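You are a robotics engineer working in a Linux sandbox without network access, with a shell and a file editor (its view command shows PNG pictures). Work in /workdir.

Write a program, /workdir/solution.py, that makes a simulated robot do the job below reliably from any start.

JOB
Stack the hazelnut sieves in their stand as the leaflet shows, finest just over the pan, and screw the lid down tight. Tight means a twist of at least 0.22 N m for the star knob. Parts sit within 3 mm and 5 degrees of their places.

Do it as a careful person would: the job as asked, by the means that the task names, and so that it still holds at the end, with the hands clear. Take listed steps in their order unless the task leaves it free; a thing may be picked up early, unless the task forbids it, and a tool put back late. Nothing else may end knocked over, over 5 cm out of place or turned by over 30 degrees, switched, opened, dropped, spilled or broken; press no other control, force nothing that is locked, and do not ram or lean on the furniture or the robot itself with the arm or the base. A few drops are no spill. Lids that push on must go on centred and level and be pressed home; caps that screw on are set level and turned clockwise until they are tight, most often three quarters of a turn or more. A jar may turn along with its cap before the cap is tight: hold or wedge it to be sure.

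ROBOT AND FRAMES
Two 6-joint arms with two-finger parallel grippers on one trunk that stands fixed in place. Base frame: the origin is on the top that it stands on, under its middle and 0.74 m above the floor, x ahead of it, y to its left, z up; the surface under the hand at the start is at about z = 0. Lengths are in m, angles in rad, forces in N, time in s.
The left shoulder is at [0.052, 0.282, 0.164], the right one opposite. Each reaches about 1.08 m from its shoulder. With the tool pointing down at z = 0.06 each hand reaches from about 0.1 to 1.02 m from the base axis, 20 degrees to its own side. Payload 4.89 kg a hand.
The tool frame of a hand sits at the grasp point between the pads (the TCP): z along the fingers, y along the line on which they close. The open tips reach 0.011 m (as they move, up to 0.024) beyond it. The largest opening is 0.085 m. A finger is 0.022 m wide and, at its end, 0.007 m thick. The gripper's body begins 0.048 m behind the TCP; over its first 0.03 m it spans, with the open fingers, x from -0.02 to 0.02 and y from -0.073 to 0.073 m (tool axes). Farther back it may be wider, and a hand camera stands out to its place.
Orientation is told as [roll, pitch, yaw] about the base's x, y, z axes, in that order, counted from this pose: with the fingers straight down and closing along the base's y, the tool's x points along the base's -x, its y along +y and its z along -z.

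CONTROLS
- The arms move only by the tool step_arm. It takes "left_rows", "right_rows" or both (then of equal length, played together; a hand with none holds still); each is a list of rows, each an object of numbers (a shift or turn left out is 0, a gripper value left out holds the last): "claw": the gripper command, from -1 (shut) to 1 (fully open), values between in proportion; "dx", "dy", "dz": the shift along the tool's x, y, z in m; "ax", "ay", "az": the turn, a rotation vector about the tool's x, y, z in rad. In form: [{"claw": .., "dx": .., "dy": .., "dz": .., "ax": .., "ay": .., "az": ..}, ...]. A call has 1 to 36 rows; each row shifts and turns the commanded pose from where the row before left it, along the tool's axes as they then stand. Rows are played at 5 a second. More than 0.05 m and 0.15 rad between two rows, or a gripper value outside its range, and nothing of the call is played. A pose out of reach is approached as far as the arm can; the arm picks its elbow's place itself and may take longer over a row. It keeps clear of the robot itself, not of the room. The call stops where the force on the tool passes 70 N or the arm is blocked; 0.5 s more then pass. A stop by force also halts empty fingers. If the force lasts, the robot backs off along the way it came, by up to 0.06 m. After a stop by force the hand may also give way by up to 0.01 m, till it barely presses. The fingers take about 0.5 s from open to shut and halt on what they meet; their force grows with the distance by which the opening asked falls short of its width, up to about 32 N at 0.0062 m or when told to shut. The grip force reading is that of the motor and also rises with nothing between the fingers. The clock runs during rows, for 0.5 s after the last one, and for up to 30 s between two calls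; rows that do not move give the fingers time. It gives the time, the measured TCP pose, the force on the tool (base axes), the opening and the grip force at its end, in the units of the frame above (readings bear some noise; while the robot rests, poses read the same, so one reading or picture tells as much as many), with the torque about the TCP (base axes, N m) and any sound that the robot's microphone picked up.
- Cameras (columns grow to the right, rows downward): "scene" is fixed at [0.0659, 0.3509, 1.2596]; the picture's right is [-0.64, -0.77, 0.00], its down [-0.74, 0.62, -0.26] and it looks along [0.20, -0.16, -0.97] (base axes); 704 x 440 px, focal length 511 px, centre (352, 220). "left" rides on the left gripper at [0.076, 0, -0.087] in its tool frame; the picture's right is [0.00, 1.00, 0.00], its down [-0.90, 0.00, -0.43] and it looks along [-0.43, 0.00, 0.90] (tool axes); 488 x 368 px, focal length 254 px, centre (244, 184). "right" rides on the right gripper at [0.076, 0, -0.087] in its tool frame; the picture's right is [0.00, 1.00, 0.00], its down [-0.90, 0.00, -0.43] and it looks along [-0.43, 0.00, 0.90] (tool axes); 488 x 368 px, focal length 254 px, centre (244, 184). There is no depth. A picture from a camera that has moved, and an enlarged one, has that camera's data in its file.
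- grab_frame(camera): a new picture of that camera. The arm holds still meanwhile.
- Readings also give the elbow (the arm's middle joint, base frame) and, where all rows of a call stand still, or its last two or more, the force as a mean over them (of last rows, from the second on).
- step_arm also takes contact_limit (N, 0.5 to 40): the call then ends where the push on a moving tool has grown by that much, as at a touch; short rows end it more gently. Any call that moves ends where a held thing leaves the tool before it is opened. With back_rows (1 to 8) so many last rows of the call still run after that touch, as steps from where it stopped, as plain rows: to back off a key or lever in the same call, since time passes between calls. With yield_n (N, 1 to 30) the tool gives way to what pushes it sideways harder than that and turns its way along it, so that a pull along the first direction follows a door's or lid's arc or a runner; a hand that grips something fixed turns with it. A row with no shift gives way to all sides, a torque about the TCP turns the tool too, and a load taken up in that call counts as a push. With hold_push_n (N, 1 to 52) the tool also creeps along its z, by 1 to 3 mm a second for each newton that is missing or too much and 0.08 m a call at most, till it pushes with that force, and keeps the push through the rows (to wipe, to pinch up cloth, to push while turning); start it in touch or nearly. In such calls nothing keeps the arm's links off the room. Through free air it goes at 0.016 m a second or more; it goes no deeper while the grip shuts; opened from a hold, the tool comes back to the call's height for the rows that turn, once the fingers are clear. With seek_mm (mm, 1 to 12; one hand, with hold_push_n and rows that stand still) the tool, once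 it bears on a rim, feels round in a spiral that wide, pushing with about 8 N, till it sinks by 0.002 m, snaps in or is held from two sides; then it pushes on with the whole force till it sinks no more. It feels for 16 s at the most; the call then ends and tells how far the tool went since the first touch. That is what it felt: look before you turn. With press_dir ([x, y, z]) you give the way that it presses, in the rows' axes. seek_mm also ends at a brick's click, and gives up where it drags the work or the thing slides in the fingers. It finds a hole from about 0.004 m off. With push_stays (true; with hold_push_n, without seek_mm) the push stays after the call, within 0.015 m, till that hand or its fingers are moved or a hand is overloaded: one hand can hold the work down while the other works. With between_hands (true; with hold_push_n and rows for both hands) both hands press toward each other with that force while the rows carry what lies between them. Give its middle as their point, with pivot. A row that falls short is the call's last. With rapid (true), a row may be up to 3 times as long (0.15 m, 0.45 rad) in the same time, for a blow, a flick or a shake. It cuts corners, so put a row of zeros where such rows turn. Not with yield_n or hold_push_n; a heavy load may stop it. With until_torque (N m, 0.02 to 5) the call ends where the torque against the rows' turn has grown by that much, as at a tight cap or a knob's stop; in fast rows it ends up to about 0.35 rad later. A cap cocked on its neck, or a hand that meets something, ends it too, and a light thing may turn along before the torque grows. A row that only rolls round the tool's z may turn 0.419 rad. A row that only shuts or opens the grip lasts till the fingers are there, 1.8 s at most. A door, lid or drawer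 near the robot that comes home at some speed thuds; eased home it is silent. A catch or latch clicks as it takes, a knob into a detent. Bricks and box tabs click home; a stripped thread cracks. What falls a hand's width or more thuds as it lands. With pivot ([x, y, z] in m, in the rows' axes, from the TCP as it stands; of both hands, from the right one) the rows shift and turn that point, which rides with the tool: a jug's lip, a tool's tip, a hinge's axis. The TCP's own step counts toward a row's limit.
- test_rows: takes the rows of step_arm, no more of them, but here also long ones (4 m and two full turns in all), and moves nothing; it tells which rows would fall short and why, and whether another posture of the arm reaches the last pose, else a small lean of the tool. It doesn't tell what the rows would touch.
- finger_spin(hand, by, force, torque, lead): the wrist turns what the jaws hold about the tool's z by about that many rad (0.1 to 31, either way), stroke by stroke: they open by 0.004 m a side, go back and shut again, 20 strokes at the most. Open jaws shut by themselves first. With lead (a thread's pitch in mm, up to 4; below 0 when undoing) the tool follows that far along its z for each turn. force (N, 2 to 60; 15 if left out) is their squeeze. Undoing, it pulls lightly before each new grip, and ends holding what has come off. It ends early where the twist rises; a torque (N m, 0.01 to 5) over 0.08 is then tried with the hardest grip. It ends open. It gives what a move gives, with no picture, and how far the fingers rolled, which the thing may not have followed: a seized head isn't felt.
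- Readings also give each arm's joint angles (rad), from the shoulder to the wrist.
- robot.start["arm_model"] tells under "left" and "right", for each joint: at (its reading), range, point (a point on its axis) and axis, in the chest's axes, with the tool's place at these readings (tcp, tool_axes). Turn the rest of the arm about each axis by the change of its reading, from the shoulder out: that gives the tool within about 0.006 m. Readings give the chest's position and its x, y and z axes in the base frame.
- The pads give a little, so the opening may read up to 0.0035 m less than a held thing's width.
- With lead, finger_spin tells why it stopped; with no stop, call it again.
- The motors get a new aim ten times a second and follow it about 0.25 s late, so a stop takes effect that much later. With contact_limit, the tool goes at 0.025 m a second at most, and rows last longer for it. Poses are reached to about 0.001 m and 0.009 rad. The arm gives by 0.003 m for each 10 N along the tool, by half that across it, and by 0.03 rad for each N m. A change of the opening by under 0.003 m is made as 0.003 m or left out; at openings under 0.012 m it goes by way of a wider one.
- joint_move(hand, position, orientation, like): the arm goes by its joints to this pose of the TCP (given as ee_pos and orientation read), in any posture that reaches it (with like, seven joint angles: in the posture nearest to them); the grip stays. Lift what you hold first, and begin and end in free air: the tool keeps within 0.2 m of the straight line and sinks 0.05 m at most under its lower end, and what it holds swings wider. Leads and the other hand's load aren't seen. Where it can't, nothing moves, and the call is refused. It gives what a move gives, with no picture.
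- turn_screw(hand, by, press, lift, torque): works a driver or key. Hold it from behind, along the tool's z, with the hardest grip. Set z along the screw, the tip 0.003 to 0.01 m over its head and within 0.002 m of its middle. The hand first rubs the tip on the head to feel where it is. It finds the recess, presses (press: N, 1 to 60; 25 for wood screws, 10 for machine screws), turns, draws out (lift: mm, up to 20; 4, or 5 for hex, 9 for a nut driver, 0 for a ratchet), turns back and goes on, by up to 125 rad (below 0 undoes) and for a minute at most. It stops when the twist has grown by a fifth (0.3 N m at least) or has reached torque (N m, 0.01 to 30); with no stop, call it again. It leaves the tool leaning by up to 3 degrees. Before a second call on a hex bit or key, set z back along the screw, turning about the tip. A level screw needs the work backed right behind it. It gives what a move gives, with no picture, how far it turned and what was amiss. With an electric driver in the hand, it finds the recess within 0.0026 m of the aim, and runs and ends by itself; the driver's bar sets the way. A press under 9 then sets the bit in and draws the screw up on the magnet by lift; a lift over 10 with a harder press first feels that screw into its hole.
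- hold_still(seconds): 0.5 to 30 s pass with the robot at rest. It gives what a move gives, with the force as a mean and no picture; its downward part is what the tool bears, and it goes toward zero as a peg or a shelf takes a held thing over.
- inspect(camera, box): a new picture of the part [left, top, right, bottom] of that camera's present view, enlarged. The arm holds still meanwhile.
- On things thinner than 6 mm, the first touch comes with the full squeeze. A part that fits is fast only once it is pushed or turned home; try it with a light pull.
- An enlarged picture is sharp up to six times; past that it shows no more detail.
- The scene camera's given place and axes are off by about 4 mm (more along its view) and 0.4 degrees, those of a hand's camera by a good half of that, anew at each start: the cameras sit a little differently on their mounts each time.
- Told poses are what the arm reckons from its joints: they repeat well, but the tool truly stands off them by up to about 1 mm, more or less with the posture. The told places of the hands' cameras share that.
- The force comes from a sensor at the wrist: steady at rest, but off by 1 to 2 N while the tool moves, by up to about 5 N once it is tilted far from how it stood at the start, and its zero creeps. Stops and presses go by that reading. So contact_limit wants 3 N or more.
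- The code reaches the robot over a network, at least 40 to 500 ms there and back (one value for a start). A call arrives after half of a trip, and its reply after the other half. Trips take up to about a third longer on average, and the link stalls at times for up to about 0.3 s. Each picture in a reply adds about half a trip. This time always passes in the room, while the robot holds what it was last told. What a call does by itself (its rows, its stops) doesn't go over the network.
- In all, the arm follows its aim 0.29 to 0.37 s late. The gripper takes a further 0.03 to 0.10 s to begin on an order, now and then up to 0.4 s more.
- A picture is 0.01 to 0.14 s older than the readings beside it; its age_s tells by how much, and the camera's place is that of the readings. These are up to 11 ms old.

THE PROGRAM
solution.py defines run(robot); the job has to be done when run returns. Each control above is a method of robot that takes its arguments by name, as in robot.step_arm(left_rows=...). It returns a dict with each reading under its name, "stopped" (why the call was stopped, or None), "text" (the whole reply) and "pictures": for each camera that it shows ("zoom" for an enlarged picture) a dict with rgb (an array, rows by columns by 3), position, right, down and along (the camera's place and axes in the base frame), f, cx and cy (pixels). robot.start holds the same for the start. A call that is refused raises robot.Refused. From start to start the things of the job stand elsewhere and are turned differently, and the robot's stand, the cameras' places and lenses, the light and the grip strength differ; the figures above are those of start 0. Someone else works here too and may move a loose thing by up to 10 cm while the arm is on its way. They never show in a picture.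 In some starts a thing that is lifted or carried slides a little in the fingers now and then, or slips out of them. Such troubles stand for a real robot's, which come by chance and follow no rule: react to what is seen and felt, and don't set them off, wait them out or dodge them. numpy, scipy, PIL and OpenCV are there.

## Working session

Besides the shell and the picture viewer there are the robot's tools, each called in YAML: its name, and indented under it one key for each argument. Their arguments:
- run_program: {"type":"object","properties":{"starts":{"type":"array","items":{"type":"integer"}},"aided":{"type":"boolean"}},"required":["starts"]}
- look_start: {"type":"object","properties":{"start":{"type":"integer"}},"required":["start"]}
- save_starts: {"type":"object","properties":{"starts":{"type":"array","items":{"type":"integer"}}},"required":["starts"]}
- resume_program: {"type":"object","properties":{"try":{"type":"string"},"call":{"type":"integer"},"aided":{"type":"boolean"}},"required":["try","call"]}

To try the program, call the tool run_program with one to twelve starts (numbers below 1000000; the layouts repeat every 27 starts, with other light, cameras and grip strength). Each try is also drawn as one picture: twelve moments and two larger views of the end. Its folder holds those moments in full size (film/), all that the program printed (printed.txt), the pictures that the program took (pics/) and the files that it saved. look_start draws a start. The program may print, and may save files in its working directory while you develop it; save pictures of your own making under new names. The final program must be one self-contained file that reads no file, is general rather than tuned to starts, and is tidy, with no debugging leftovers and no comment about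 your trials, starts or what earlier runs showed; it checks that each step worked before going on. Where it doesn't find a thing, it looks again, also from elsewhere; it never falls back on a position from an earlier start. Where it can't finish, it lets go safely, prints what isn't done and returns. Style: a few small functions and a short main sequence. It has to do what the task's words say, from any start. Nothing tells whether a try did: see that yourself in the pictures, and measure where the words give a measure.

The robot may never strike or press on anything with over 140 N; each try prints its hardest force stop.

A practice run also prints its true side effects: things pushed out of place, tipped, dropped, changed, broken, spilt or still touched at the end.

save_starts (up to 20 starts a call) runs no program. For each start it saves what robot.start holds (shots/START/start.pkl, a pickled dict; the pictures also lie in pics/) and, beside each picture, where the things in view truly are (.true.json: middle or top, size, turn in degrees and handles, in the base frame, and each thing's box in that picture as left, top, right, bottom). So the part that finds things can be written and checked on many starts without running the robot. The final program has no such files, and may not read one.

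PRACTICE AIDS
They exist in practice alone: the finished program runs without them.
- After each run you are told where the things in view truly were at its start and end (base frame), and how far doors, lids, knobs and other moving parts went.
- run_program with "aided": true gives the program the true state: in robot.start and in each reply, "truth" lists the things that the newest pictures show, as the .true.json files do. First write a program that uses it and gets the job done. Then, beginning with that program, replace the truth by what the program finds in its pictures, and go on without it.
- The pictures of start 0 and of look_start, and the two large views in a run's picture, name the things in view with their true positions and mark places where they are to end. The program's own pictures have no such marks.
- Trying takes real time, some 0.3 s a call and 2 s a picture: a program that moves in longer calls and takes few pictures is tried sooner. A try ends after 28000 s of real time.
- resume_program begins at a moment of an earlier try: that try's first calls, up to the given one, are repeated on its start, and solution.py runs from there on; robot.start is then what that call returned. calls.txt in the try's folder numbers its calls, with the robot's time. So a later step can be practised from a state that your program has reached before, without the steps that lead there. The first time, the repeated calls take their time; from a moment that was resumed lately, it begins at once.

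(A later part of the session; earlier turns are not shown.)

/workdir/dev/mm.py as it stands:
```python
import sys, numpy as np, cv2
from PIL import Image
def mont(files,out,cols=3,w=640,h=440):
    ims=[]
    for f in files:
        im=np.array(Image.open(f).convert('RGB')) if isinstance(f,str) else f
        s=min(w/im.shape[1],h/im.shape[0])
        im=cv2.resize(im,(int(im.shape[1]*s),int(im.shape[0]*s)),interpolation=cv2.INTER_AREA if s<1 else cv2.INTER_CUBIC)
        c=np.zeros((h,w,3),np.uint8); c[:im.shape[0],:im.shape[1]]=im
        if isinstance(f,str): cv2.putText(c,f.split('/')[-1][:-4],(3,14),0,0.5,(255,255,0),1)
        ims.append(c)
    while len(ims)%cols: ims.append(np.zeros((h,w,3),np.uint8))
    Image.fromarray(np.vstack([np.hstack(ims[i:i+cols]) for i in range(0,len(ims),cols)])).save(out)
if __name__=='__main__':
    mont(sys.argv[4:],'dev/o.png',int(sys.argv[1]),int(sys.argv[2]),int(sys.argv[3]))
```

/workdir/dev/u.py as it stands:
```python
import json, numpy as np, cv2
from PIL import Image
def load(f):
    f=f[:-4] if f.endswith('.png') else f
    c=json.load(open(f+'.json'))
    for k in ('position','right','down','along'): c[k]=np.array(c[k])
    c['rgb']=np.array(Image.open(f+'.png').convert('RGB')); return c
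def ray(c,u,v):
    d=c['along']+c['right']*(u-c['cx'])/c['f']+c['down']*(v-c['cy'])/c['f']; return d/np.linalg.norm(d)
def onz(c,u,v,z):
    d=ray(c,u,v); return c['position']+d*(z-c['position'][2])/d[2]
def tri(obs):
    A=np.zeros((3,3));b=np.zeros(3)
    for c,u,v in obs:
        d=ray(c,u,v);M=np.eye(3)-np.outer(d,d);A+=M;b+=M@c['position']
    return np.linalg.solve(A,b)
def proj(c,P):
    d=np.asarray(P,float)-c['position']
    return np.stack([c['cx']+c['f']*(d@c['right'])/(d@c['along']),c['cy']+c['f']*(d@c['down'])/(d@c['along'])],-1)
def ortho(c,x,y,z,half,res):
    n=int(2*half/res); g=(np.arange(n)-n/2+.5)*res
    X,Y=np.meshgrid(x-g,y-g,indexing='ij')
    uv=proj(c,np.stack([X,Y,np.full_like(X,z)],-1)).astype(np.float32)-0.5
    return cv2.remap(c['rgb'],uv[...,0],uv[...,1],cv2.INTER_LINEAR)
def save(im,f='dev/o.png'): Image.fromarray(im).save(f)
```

View /workdir/dev/o.png

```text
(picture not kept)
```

```bash
cd /workdir; cat > dev/t.py <<'E'
from u import *
from mm import mont
ims=[]
for s in (3,4,22,26,13,24):
    c=load(f'shots/{s}/pics/000_scene')
    X,Y=np.meshgrid(np.arange(1.0,-0.3,-0.003),np.arange(1.1,-1.1,-0.003),indexing='ij')
    uv=proj(c,np.stack([X,Y,0*X],-1)).astype(np.float32)
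    im=cv2.remap(c['rgb'],uv[...,0],uv[...,1],cv2.INTER_LINEAR)
    for y in np.arange(-1,1.01,0.2):
        u=int((1.1-y)/0.003);cv2.line(im,(u,0),(u,im.shape[0]),(0,255,255),1);cv2.putText(im,'%.1f'%y,(u+2,12),0,0.4,(255,255,0))
    for x in np.arange(-0.2,1.01,0.2):
        v=int((1-x)/0.003);cv2.line(im,(0,v),(im.shape[1],v),(0,255,255),1);cv2.putText(im,'%.1f'%x,(2,v-2),0,0.4,(255,255,0))
    cv2.putText(im,str(s),(30,420),0,1,(255,0,0),2)
    ims.append(im)
mont(ims,'dev/o.png',2,734,434)
# mast overlay
ims=[]
for s in (1,13,22,12,19,4):
    c=load(f'shots/{s}/pics/000_scene');im=c['rgb'].copy()
    for a,b in (([0,0,0],[0,0,0.1]),([-0.1,0,0.1],[0.1,0,0.1]),([0,0,0.1],[-0.25,0,0.9])):
        p,q=proj(c,np.array([a,b])).astype(int);cv2.line(im,tuple(p),tuple(q),(255,255,0),1)
    ims.append(im)
mont(ims,'dev/o2.png',3,640,400)
E
python3 dev/t.py
```

```text
(no output)
```

View /workdir/dev/o.png

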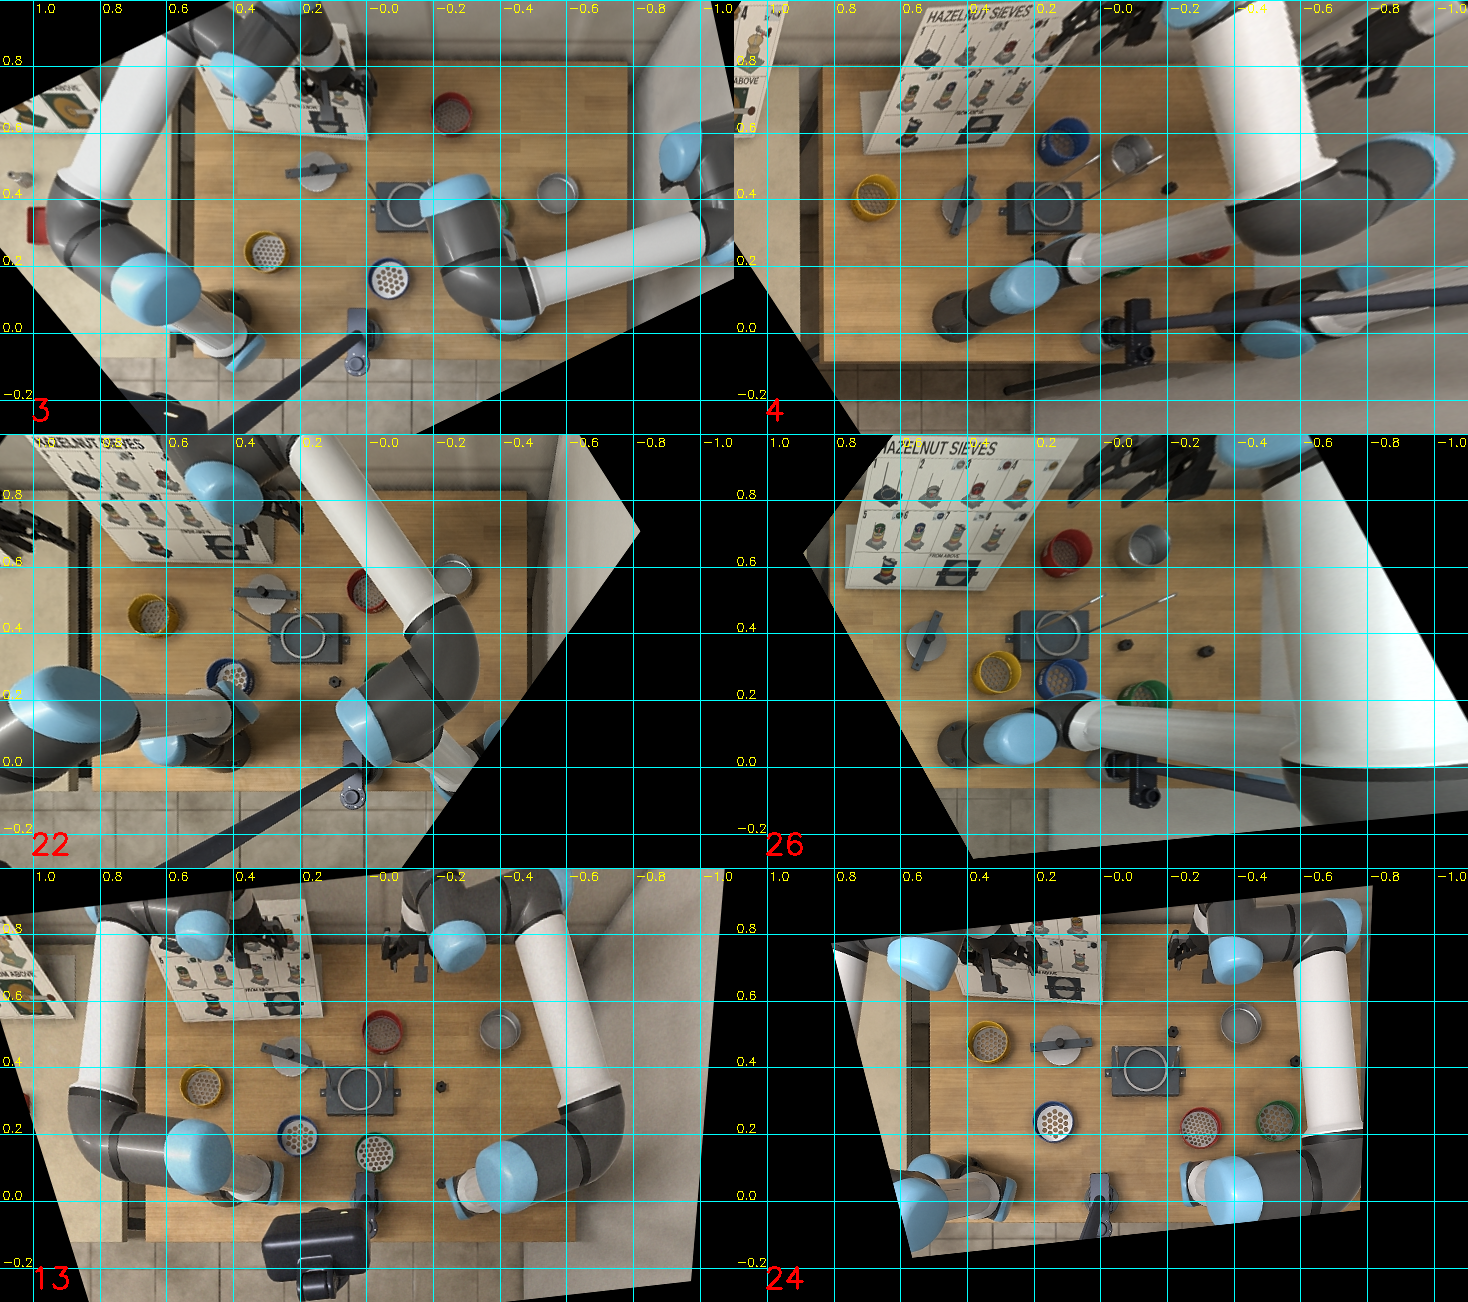

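View /workdir/dev/o2.png

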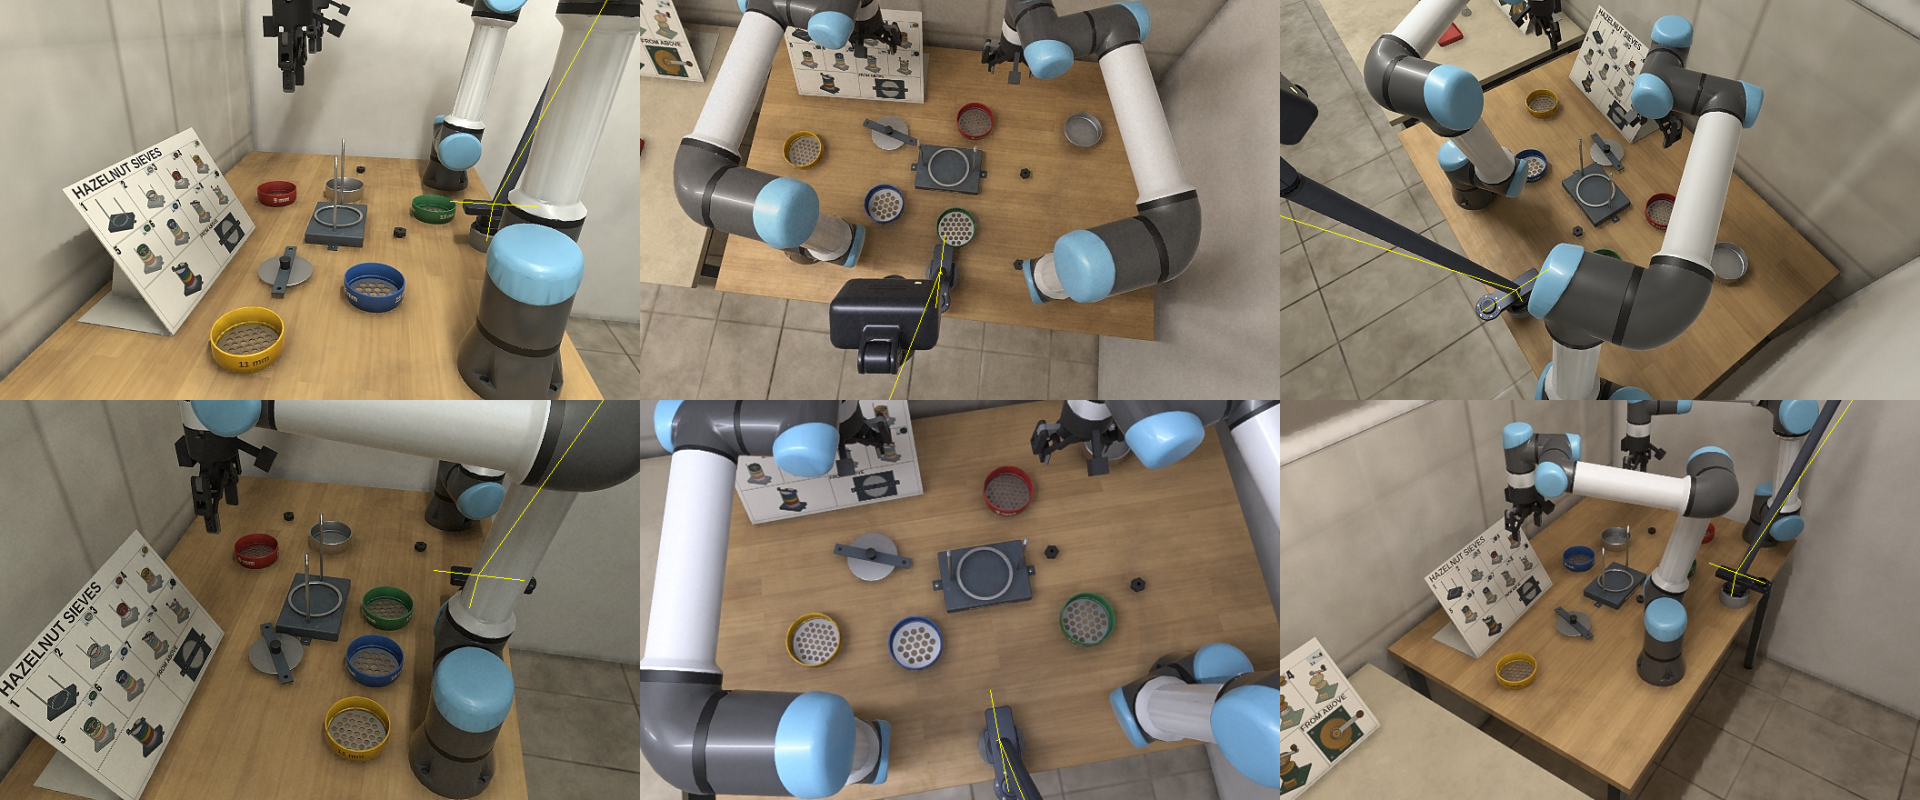

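```bash
cd /workdir; ls; ls dev; cat dev/x1.py; cat dev/u.py; cat dev/mm.py
```

```text
dev
pics
runs
shots
solution.py
start0
m0.png
m1.png
m2.png
mm.py
mont.py
o.png
o2.png
t.py
u.py
x0.py
x1.py
import numpy as np, pickle
from scipy.spatial.transform import Rotation as Rot
R0=np.diag([-1.,1,-1])
def rmat(rpy): return Rot.from_euler('xyz',rpy).as_matrix()@R0
class Arm:
    def __init__(s,robot,h):
        s.r=robot; s.h=h; s.last=robot.start; s.c=s.meas()
    def meas(s):
        m=np.r_[s.last[s.h+'_ee_pos'],s.last[s.h+'_orientation']]
        if hasattr(s,'c'): m[5]+=2*np.pi*np.round((s.c[5]-m[5])/2/np.pi)
        return m
    def rows(s,a,b,step=0.045):
        n=int(max(1,np.ceil(np.linalg.norm(b[:3]-a[:3])/step),np.ceil(np.linalg.norm(b[3:]-a[3:])/0.14)))
        P=np.linspace(a,b,n+1);out=[]
        for p,q in zip(P,P[1:]):
            R=rmat(p[3:]); v=np.r_[R.T@(q[:3]-p[:3]),Rot.from_matrix(R.T@rmat(q[3:])).as_rotvec()]
            out.append(dict(zip(('dx','dy','dz','ax','ay','az'),map(float,v))))
        return out
    def go(s,x=None,y=None,z=None,yaw=None,step=0.045,claw=None,tilt=(0,0),**kw):
        b=s.c.copy();b[3:5]=tilt
        for i,v in zip((0,1,2,5),(x,y,z,yaw)):
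            if v is not None: b[i]=v
        rows=s.rows(s.c,b,step)
        if claw is not None: rows[0]['claw']=claw
        for i in range(0,len(rows),36):
            s.last=s.r.step_arm(**{s.h+'_rows':rows[i:i+36]},**kw)
            if s.last['stopped']: break
        m=s.meas()
        if s.last['stopped']:
            d=(b-s.c)[:3]; s.c=s.c+(b-s.c)*((m-s.c)[:3]@d)/(d@d+1e-12)
        elif kw: s.c=b
        else: s.c=b+0.3*(m-b)
        s.show('go %s'%np.round(b[[0,1,2,5]],4))
        return s.last
    def show(s,m=''):
        l=s.last;h=s.h
        print(h[0],m,'|t',l['time'],l[h+'_ee_pos'],l[h+'_orientation'],'F',l.get(h+'_mean force') or l[h+'_contact_force'],'T',l[h+'_ft_torque'],'op',l[h+'_opening'],l[h+'_gripper_force'],(l['stopped'] or '')[:200])
        std=('left_','right_','time','chest','left j','right j')
        for line in l['text'].split('\n'):
            if not line.startswith(std) and not line.startswith('stopped'): print('    >>',line)
    def claw(s,c,n=1):
        s.last=s.r.step_arm(**{s.h+'_rows':[{'claw':c}]*n}); s.show('claw %s'%c)
    def still(s):
        s.last=s.r.hold_still(seconds=0.5); s.show('still')
    def pic(s,box=None,cam=None):
        cam=cam or s.h
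        r=s.r.grab_frame(camera=cam) if box is None else s.r.inspect(camera=cam,box=[int(b) for b in box])
        s.truth=r.get('truth')
        return list(r['pictures'].values())[0]
    def zoom(s,c,P,half,cam=None):
        u,v=proj(c,P);H,W=c['rgb'].shape[:2]
        return s.pic([max(0,u-half*W/H),max(0,v-half),min(W,u+half*W/H),min(H,v+half)],cam)
    def tell(s,name):
        s.pic(cam='scene')
        for t in s.truth:
            if name in t['name']: print('   TRUTH',t)
def proj(c,P):
    d=np.asarray(P,float)-c['position']
    return np.stack([c['cx']+c['f']*(d@c['right'])/(d@c['along']),c['cy']+c['f']*(d@c['down'])/(d@c['along'])],-1)
import json, numpy as np, cv2
from PIL import Image
def load(f):
    f=f[:-4] if f.endswith('.png') else f
    c=json.load(open(f+'.json'))
    for k in ('position','right','down','along'): c[k]=np.array(c[k])
    c['rgb']=np.array(Image.open(f+'.png').convert('RGB')); return c
def ray(c,u,v):
    d=c['along']+c['right']*(u-c['cx'])/c['f']+c['down']*(v-c['cy'])/c['f']; return d/np.linalg.norm(d)
def onz(c,u,v,z):
    d=ray(c,u,v); return c['position']+d*(z-c['position'][2])/d[2]
def tri(obs):
    A=np.zeros((3,3));b=np.zeros(3)
    for c,u,v in obs:
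        d=ray(c,u,v);M=np.eye(3)-np.outer(d,d);A+=M;b+=M@c['position']
    return np.linalg.solve(A,b)
def proj(c,P):
    d=np.asarray(P,float)-c['position']
    return np.stack([c['cx']+c['f']*(d@c['right'])/(d@c['along']),c['cy']+c['f']*(d@c['down'])/(d@c['along'])],-1)
def ortho(c,x,y,z,half,res):
    n=int(2*half/res); g=(np.arange(n)-n/2+.5)*res
    X,Y=np.meshgrid(x-g,y-g,indexing='ij')
    uv=proj(c,np.stack([X,Y,np.full_like(X,z)],-1)).astype(np.float32)-0.5
    return cv2.remap(c['rgb'],uv[...,0],uv[...,1],cv2.INTER_LINEAR)
def save(im,f='dev/o.png'): Image.fromarray(im).save(f)
import sys, numpy as np, cv2
from PIL import Image
def mont(files,out,cols=3,w=640,h=440):
    ims=[]
    for f in files:
        im=np.array(Image.open(f).convert('RGB')) if isinstance(f,str) else f
        s=min(w/im.shape[1],h/im.shape[0])
        im=cv2.resize(im,(int(im.shape[1]*s),int(im.shape[0]*s)),interpolation=cv2.INTER_AREA if s<1 else cv2.INTER_CUBIC)
        c=np.zeros((h,w,3),np.uint8); c[:im.shape[0],:im.shape[1]]=im
        if isinstance(f,str): cv2.putText(c,f.split('/')[-1][:-4],(3,14),0,0.5,(255,255,0),1)
        ims.append(c)
    while len(ims)%cols: ims.append(np.zeros((h,w,3),np.uint8))
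    Image.fromarray(np.vstack([np.hstack(ims[i:i+cols]) for i in range(0,len(ims),cols)])).save(out)
if __name__=='__main__':
    mont(sys.argv[4:],'dev/o.png',int(sys.argv[1]),int(sys.argv[2]),int(sys.argv[3]))
```

```bash
cd /workdir; ls runs; ls shots/0 shots/0/pics; cat shots/0/pics/*left.true.json | head -80; cat shots/0/pics/000_left.json
```

```text
002_start1
004_start1
005_start1
006_start1
007_start1
008_start1
009_start1
010_start1
011_start1
012_start1
013_start1
014_start1
015_start1
016_start1
shots/0:
pics
start.pkl

shots/0/pics:
000_left.json
000_left.png
000_left.true.json
000_right.json
000_right.png
000_right.true.json
000_scene.json
000_scene.png
000_scene.true.json
{"time_s": 0.0, "things": [{"name": "sieve pan", "centre": [0.574, -0.33, 0.02], "size": [0.121, 0.121, 0.04], "yaw": -96.0, "tilt": 0, "foot_top_z": [0.0, 0.04]}, {"name": "red sieve", "centre": [0.582, -0.018, 0.02], "size": [0.121, 0.121, 0.04], "yaw": -130.0, "tilt": 0, "foot_top_z": [0.0, 0.04], "box": [29, 66, 118, 146]}, {"name": "yellow sieve", "centre": [0.373, 0.525, 0.02], "size": [0.121, 0.121, 0.04], "yaw": 171.0, "tilt": 0, "foot_top_z": [0.0, 0.04]}, {"name": "green sieve", "centre": [0.236, -0.158, 0.02], "size": [0.121, 0.121, 0.04], "yaw": -18.0, "tilt": 0, "foot_top_z": [0.0, 0.04]}, {"name": "blue sieve", "centre": [0.201, 0.294, 0.02], "size": [0.121, 0.121, 0.04], "yaw": -142.0, "tilt": 0, "foot_top_z": [0.0, 0.04]}, {"name": "sieve lid", "centre": [0.501, 0.282, 0.019], "size": [0.184, 0.12, 0.038], "yaw": -92.0, "tilt": 0, "foot_top_z": [0.0, 0.038], "box": [203, 4, 328, 94]}, {"name": "star knob", "centre": [0.289, -0.374, 0.01], "size": [0.034, 0.034, 0.02], "yaw": 140.0, "tilt": 0, "foot_top_z": [0.0, 0.02]}, {"name": "star knob", "centre": [0.441, -0.333, 0.01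], "size": [0.034, 0.034, 0.02], "yaw": 149.0, "tilt": 0, "foot_top_z": [0.0, 0.02]}, {"name": "leaflet", "centre": [0.703, 0.456, 0.133], "size": [0.42, 0.193, 0.265], "yaw": -92.0, "tilt": 0, "foot_top_z": [0.0, 0.265], "box": [236, 117, 488, 318]}]}{"position": [0.5158, 0.2547, 0.441], "right": [0.0001, 1.0, -0.0008], "down": [0.9035, 0.0003, 0.4286], "along": [0.4286, -0.0008, -0.9035], "f": 254.1, "cx": 244.0, "cy": 184.0, "age_s": 0.049}
```

```bash
cd /workdir; python3 dev/mm.py 2 704 440 start0/pics/000_scene.png start0/pics/000_left.png start0/pics/000_right.png runs/016_start1/film.png; ls runs/016_start1 runs/016_start1/pics runs/005_start1/pics runs/006_start1/pics runs/008_start1/pics; python3 -c "
import pickle
s=pickle.load(open('shots/0/start.pkl','rb'))
for k,v in s.items():
    if k!='pictures': print(k,':',str(v)[:1500])
"
```

```text
runs/005_start1/pics:
000_left.json
000_left.png
000_right.json
000_right.png
000_scene.json
000_scene.png
002_left.json
002_left.png
003_zoom.json
003_zoom.png
004_zoom.json
004_zoom.png
005_zoom.json
005_zoom.png
006_zoom.json
006_zoom.png
007_zoom.json
007_zoom.png
008_zoom.json
008_zoom.png
009_zoom.json
009_zoom.png
010_zoom.json
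010_zoom.png
011_zoom.json
011_zoom.png
015_left.json
015_left.png
016_zoom.json
016_zoom.png
017_zoom.json
017_zoom.png
018_zoom.json
018_zoom.png
023_right.json
023_right.png
024_zoom.json
024_zoom.png
027_right.json
027_right.png
028_zoom.json
028_zoom.png
030_right.json
030_right.png
031_zoom.json
031_zoom.png
034_right.json
034_right.png
035_zoom.json
035_zoom.png

runs/006_start1/pics:
000_left.json
000_left.png
000_right.json
000_right.png
000_scene.json
000_scene.png
029_right.json
029_right.png
033_right.json
033_right.png
035_right.json
035_right.png
040_right.json
040_right.png
041_scene.json
041_scene.png
042_zoom.json
042_zoom.png
045_right.json
045_right.png
049_right.json
049_right.png
050_scene.json
050_scene.png
051_zoom.json
051_zoom.png
054_right.json
054_right.png
058_right.json
058_right.png

runs/008_start1/pics:
000_left.json
000_left.png
000_right.json
000_right.png
000_scene.json
000_scene.png
005_right.json
005_right.png
011_right.json
011_right.png
018_right.json
018_right.png
021_right.json
021_right.png
022_scene.json
022_scene.png
025_right.json
025_right.png
031_right.json
031_right.png
038_right.json
038_right.png
041_right.json
041_right.png
042_scene.json
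042_scene.png
047_left.json
047_left.png
053_left.json
053_left.png
060_left.json
060_left.png
063_left.json
063_left.png
064_scene.json
064_scene.png
067_left.json
067_left.png
073_left.json
073_left.png
080_left.json
080_left.png
083_left.json
083_left.png
084_scene.json
084_scene.png
087_left.json
087_left.png
093_left.json
093_left.png
099_left.json
099_left.png
103_left.json
103_left.png
104_scene.json
104_scene.png
110_left.json
110_left.png
112_left.json
112_left.png
114_left.json
114_left.png
118_scene.json
118_scene.png
121_left.json
121_left.png
122_zoom.json
122_zoom.png
123_zoom.json
123_zoom.png
124_zoom.json
124_zoom.png

runs/016_start1:
calls.txt
film
film.png
pics
printed.txt
solution.py

runs/016_start1/pics:
245_zoom.json
245_zoom.png
251_right.json
251_right.png
256_right.json
256_right.png
257_zoom.json
257_zoom.png
258_zoom.json
258_zoom.png
260_zoom.json
260_zoom.png
262_zoom.json
262_zoom.png
264_zoom.json
264_zoom.png
267_zoom.json
267_zoom.png
268_right.json
268_right.png
269_zoom.json
269_zoom.png
272_zoom.json
272_zoom.png
273_right.json
273_right.png
274_zoom.json
274_zoom.png
280_zoom.json
280_zoom.png
281_right.json
281_right.png
282_zoom.json
282_zoom.png
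288_zoom.json
288_zoom.png
289_right.json
289_right.png
290_zoom.json
290_zoom.png
296_zoom.json
296_zoom.png
297_right.json
297_right.png
298_zoom.json
298_zoom.png
304_zoom.json
304_zoom.png
305_right.json
305_right.png
306_zoom.json
306_zoom.png
311_zoom.json
311_zoom.png
312_right.json
312_right.png
313_zoom.json
313_zoom.png
stopped : None
text : time: 0.0
left_ee_pos: [0.5923, 0.2548, 0.3539]
left_orientation: [0.0, 0.002, 0.0]
left_contact_force: [0.0, 0.0, 0.0]
left_ft_torque: [0.0, 0.0, 0.0]
left_opening: 0.0851
left_gripper_force: 0.1
left_joint angles: [0.058, 0.117, 0.0, 1.428, 1.543, 1.571, 0.058]
left_elbow: [0.1089, 0.4101, 0.586]
right_ee_pos: [0.3757, -0.0988, 0.4348]
right_orientation: [0.0, 0.0, 0.0]
right_contact_force: [0.0, 0.0, 0.0]
right_ft_torque: [0.0, 0.0, 0.0]
right_opening: 0.0851
right_gripper_force: 0.1
right_joint angles: [0.492, -0.122, 0.0, 1.459, 1.337, 1.571, 0.492]
right_elbow: [0.0109, -0.438, 0.5859]
chest position: [-0.0001, -0.0, 0.164]
chest axes: [[1.0, -0.0002, 0.0], [0.0002, 1.0, 0.0], [0.0, 0.0, 1.0]]
time : 0.0
left_ee_pos : [0.5923, 0.2548, 0.3539]
left_orientation : [0.0, 0.002, 0.0]
left_contact_force : [0.0, 0.0, 0.0]
left_ft_torque : [0.0, 0.0, 0.0]
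left_opening : 0.0851
left_gripper_force : 0.1
left_joint angles : [0.058, 0.117, 0.0, 1.428, 1.543, 1.571, 0.058]
left_elbow : [0.1089, 0.4101, 0.586]
right_ee_pos : [0.3757, -0.0988, 0.4348]
right_orientation : [0.0, 0.0, 0.0]
right_contact_force : [0.0, 0.0, 0.0]
right_ft_torque : [0.0, 0.0, 0.0]
right_opening : 0.0851
right_gripper_force : 0.1
right_joint angles : [0.492, -0.122, 0.0, 1.459, 1.337, 1.571, 0.492]
right_elbow : [0.0109, -0.438, 0.5859]
chest position : [-0.0001, -0.0, 0.164]
chest axes : [[1.0, -0.0002, 0.0], [0.0002, 1.0, 0.0], [0.0, 0.0, 1.0]]
arm_model : {'left': {'at': [0.05777, 0.11694, 0.0, 1.4282, 1.54252, 1.57062, 0.05812], 'range': [[-2.96706, 2.96706], [-1.65806, 1.95477], [0.0, 0.0], [0.03491, 2.86234], [-1.15192, 4.76475], [-2.96706, 2.96706], [-3.05433, 3.05433]], 'point': [[0.06, 0.42, 0.0], [0.052, 0.2822, 0.0], [0.052, 0.2822, 0.0], [0.1091, 0.4101, 0.4221], [0.5003, 0.3875, 0.4322], [0.493, 0.2607, 0.4322], [0.5926, 0.255, 0.3319]], 'axis': [[0.0, 0.0, -1.0], [0.0578, 0.9983, 0.0], [0.0, 0.0, 0.0], [0.0578, 0.9983, 0.0], [-0.0578, -0.9983, 0.0], [0.9983, -0.0578, -0.0026], [0.0026, 0.0, 1.0]], 'slides': [False, False, False, False, False, False, False], 'tcp': [0.5922, 0.2549, 0.1899], 'tool_axes': [[-1.0, -0.0003, 0.0026], [-0.0003, 1.0, 0.0], [-0.0026, 0.0, -1.0]]}, 'right': {'at': [0.49166, -0.12165, 0.0, 1.45822, 1.33745, 1.57045, 0.49183], 'range': [[-2.96706, 2.96706], [-1.65806, 1.95477], [0.0, 0.0], [0.03491, 2.86234], [-1.15192, 4.76475], [-2.96706, 2.96706], [-3.05433, 3.05433]], 'point': [[0.06, -0.42, 0.0], [-0.0052, -0.2983, 0.0], [-0.0052, -0.2983, 0.0], [0.0112, -0.4382, 0.4219], [0.3473, -0.2582, 0.5129], [0.2874, -0.1462, 0.5129], [0.3756, -0.0989, 0.413]], 'axis': [[0.0, 0.0, 1.0], [-0.4721, 0.8815, 0.0], [0.0, 0.0, 0.0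], [-0.4721, 0.8815, 0.0], [0.4721, -0.8815, 0.0], [-0.8815, -0.4721, -0.0009], [0.0006, 0.0008, -1.0]], 'slides': [False, False, False, False, False, False, False], 'tcp': [0.3757, -0.0988, 0.2709], 'tool_axes': [[-1.0, 0.0001, -0.0006], [0.0001, 1.0, 0.0008], [0.0006, 0.0008, -
```

View /workdir/dev/o.png

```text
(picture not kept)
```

```bash
cd /workdir; cat > dev/lay.py <<'E'
import json,glob,numpy as np,cv2
from PIL import Image
L={}
for s in range(27):
    t=json.load(open(f'shots/{s}/pics/000_scene.true.json'))['things']
    seen={}
    for f in glob.glob(f'shots/{s}/pics/*.true.json'):
        for x in json.load(open(f))['things']: seen[(x['name'],tuple(x['centre']))]=x
    L[s]=list(seen.values())
json.dump(L,open('dev/layouts.json','w'))
im=np.full((900,1500,3),255,np.uint8)
P=lambda x,y:(int(750-y*1000),int(820-x*1000))
col={'red':(220,0,0),'yel':(200,180,0),'gre':(0,160,0),'blu':(0,0,220),'sta':(0,0,0),'lea':(200,200,200)}
for y in(.42,-.42):
    cv2.circle(im,P(.06,y),75,(0,0,0),2);cv2.circle(im,P(.06,y),280,(150,150,150),1)
cv2.circle(im,P(0,0),50,(0,0,0),2)
for s,T in L.items():
    print(s,len(T),end=': ')
    for x in T:
        c=x['centre'];n=x['name']
        k=col.get(n[:3],(120,120,120) if 'pan' in n else (200,0,200))
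        cv2.circle(im,P(*c[:2]),7 if n[:3]!='sta' else 4,k,-1);cv2.putText(im,str(s),(P(*c[:2])[0]+7,P(*c[:2])[1]),0,.4,k)
        d=min(np.hypot(c[0]-.06,abs(c[1])-.42),9)
        if d<.27 or np.hypot(*c[:2])<.2: print(n,c[:2],round(d,3),end='; ')
    print()
Image.fromarray(im).save('dev/o.png')
E
python3 dev/lay.py
```

```text
0 9: blue sieve [0.201, 0.294] 0.189; star knob [0.289, -0.374] 0.234; 
1 9: green sieve [0.124, -0.149] 0.278; 
2 9: green sieve [0.206, -0.349] 0.162; blue sieve [0.13, 0.121] 0.307; star knob [0.26, -0.519] 0.223; 
3 8: yellow sieve [0.242, 0.289] 0.224; blue sieve [0.166, -0.07] 0.366; star knob [0.21, -0.432] 0.15; star knob [0.166, -0.53] 0.153; 
4 9: red sieve [0.271, -0.292] 0.247; 
5 9: 
6 8: star knob [0.171, -0.369] 0.122; star knob [0.259, -0.286] 0.24; 
7 8: green sieve [0.187, -0.233] 0.226; blue sieve [0.185, 0.0] 0.438; 
8 9: yellow sieve [0.314, 0.412] 0.254; green sieve [0.145, -0.067] 0.363; 
9 9: yellow sieve [0.272, 0.35] 0.223; star knob [0.226, -0.379] 0.171; 
10 8: green sieve [0.143, -0.045] 0.384; blue sieve [0.155, 0.19] 0.249; star knob [0.286, -0.327] 0.244; 
11 9: yellow sieve [0.296, 0.444] 0.237; green sieve [0.247, -0.289] 0.228; 
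12 9: yellow sieve [0.233, 0.401] 0.174; blue sieve [0.22, 0.227] 0.251; star knob [0.14, -0.231] 0.205; 
13 9: green sieve [0.144, -0.024] 0.405; blue sieve [0.193, 0.203] 0.255; star knob [0.055, -0.223] 0.197; 
14 9: yellow sieve [0.244, 0.432] 0.184; blue sieve [0.143, 0.177] 0.257; star knob [0.312, -0.335] 0.266; 
15 9: green sieve [0.221, -0.214] 0.261; 
16 9: green sieve [0.065, -0.242] 0.178; 
17 9: green sieve [0.073, -0.163] 0.257; 
18 9: green sieve [0.154, -0.046] 0.386; blue sieve [0.142, 0.219] 0.217; 
19 9: yellow sieve [0.29, 0.373] 0.235; green sieve [0.238, -0.24] 0.253; star knob [0.302, -0.378] 0.246; 
20 9: red sieve [0.16, -0.028] 0.405; green sieve [0.259, -0.238] 0.27; star knob [0.217, -0.359] 0.168; 
21 9: yellow sieve [0.274, 0.363] 0.221; star knob [0.301, -0.311] 0.265; 
22 8: blue sieve [0.257, 0.389] 0.199; 
23 8: yellow sieve [0.25, 0.426] 0.19; star knob [0.323, -0.393] 0.264; 
24 9: red sieve [0.209, -0.291] 0.197; green sieve [0.229, -0.518] 0.195; 
25 8: green sieve [0.255, -0.253] 0.257; blue sieve [0.139, 0.085] 0.344; 
26 9: yellow sieve [0.269, 0.336] 0.225; 
```

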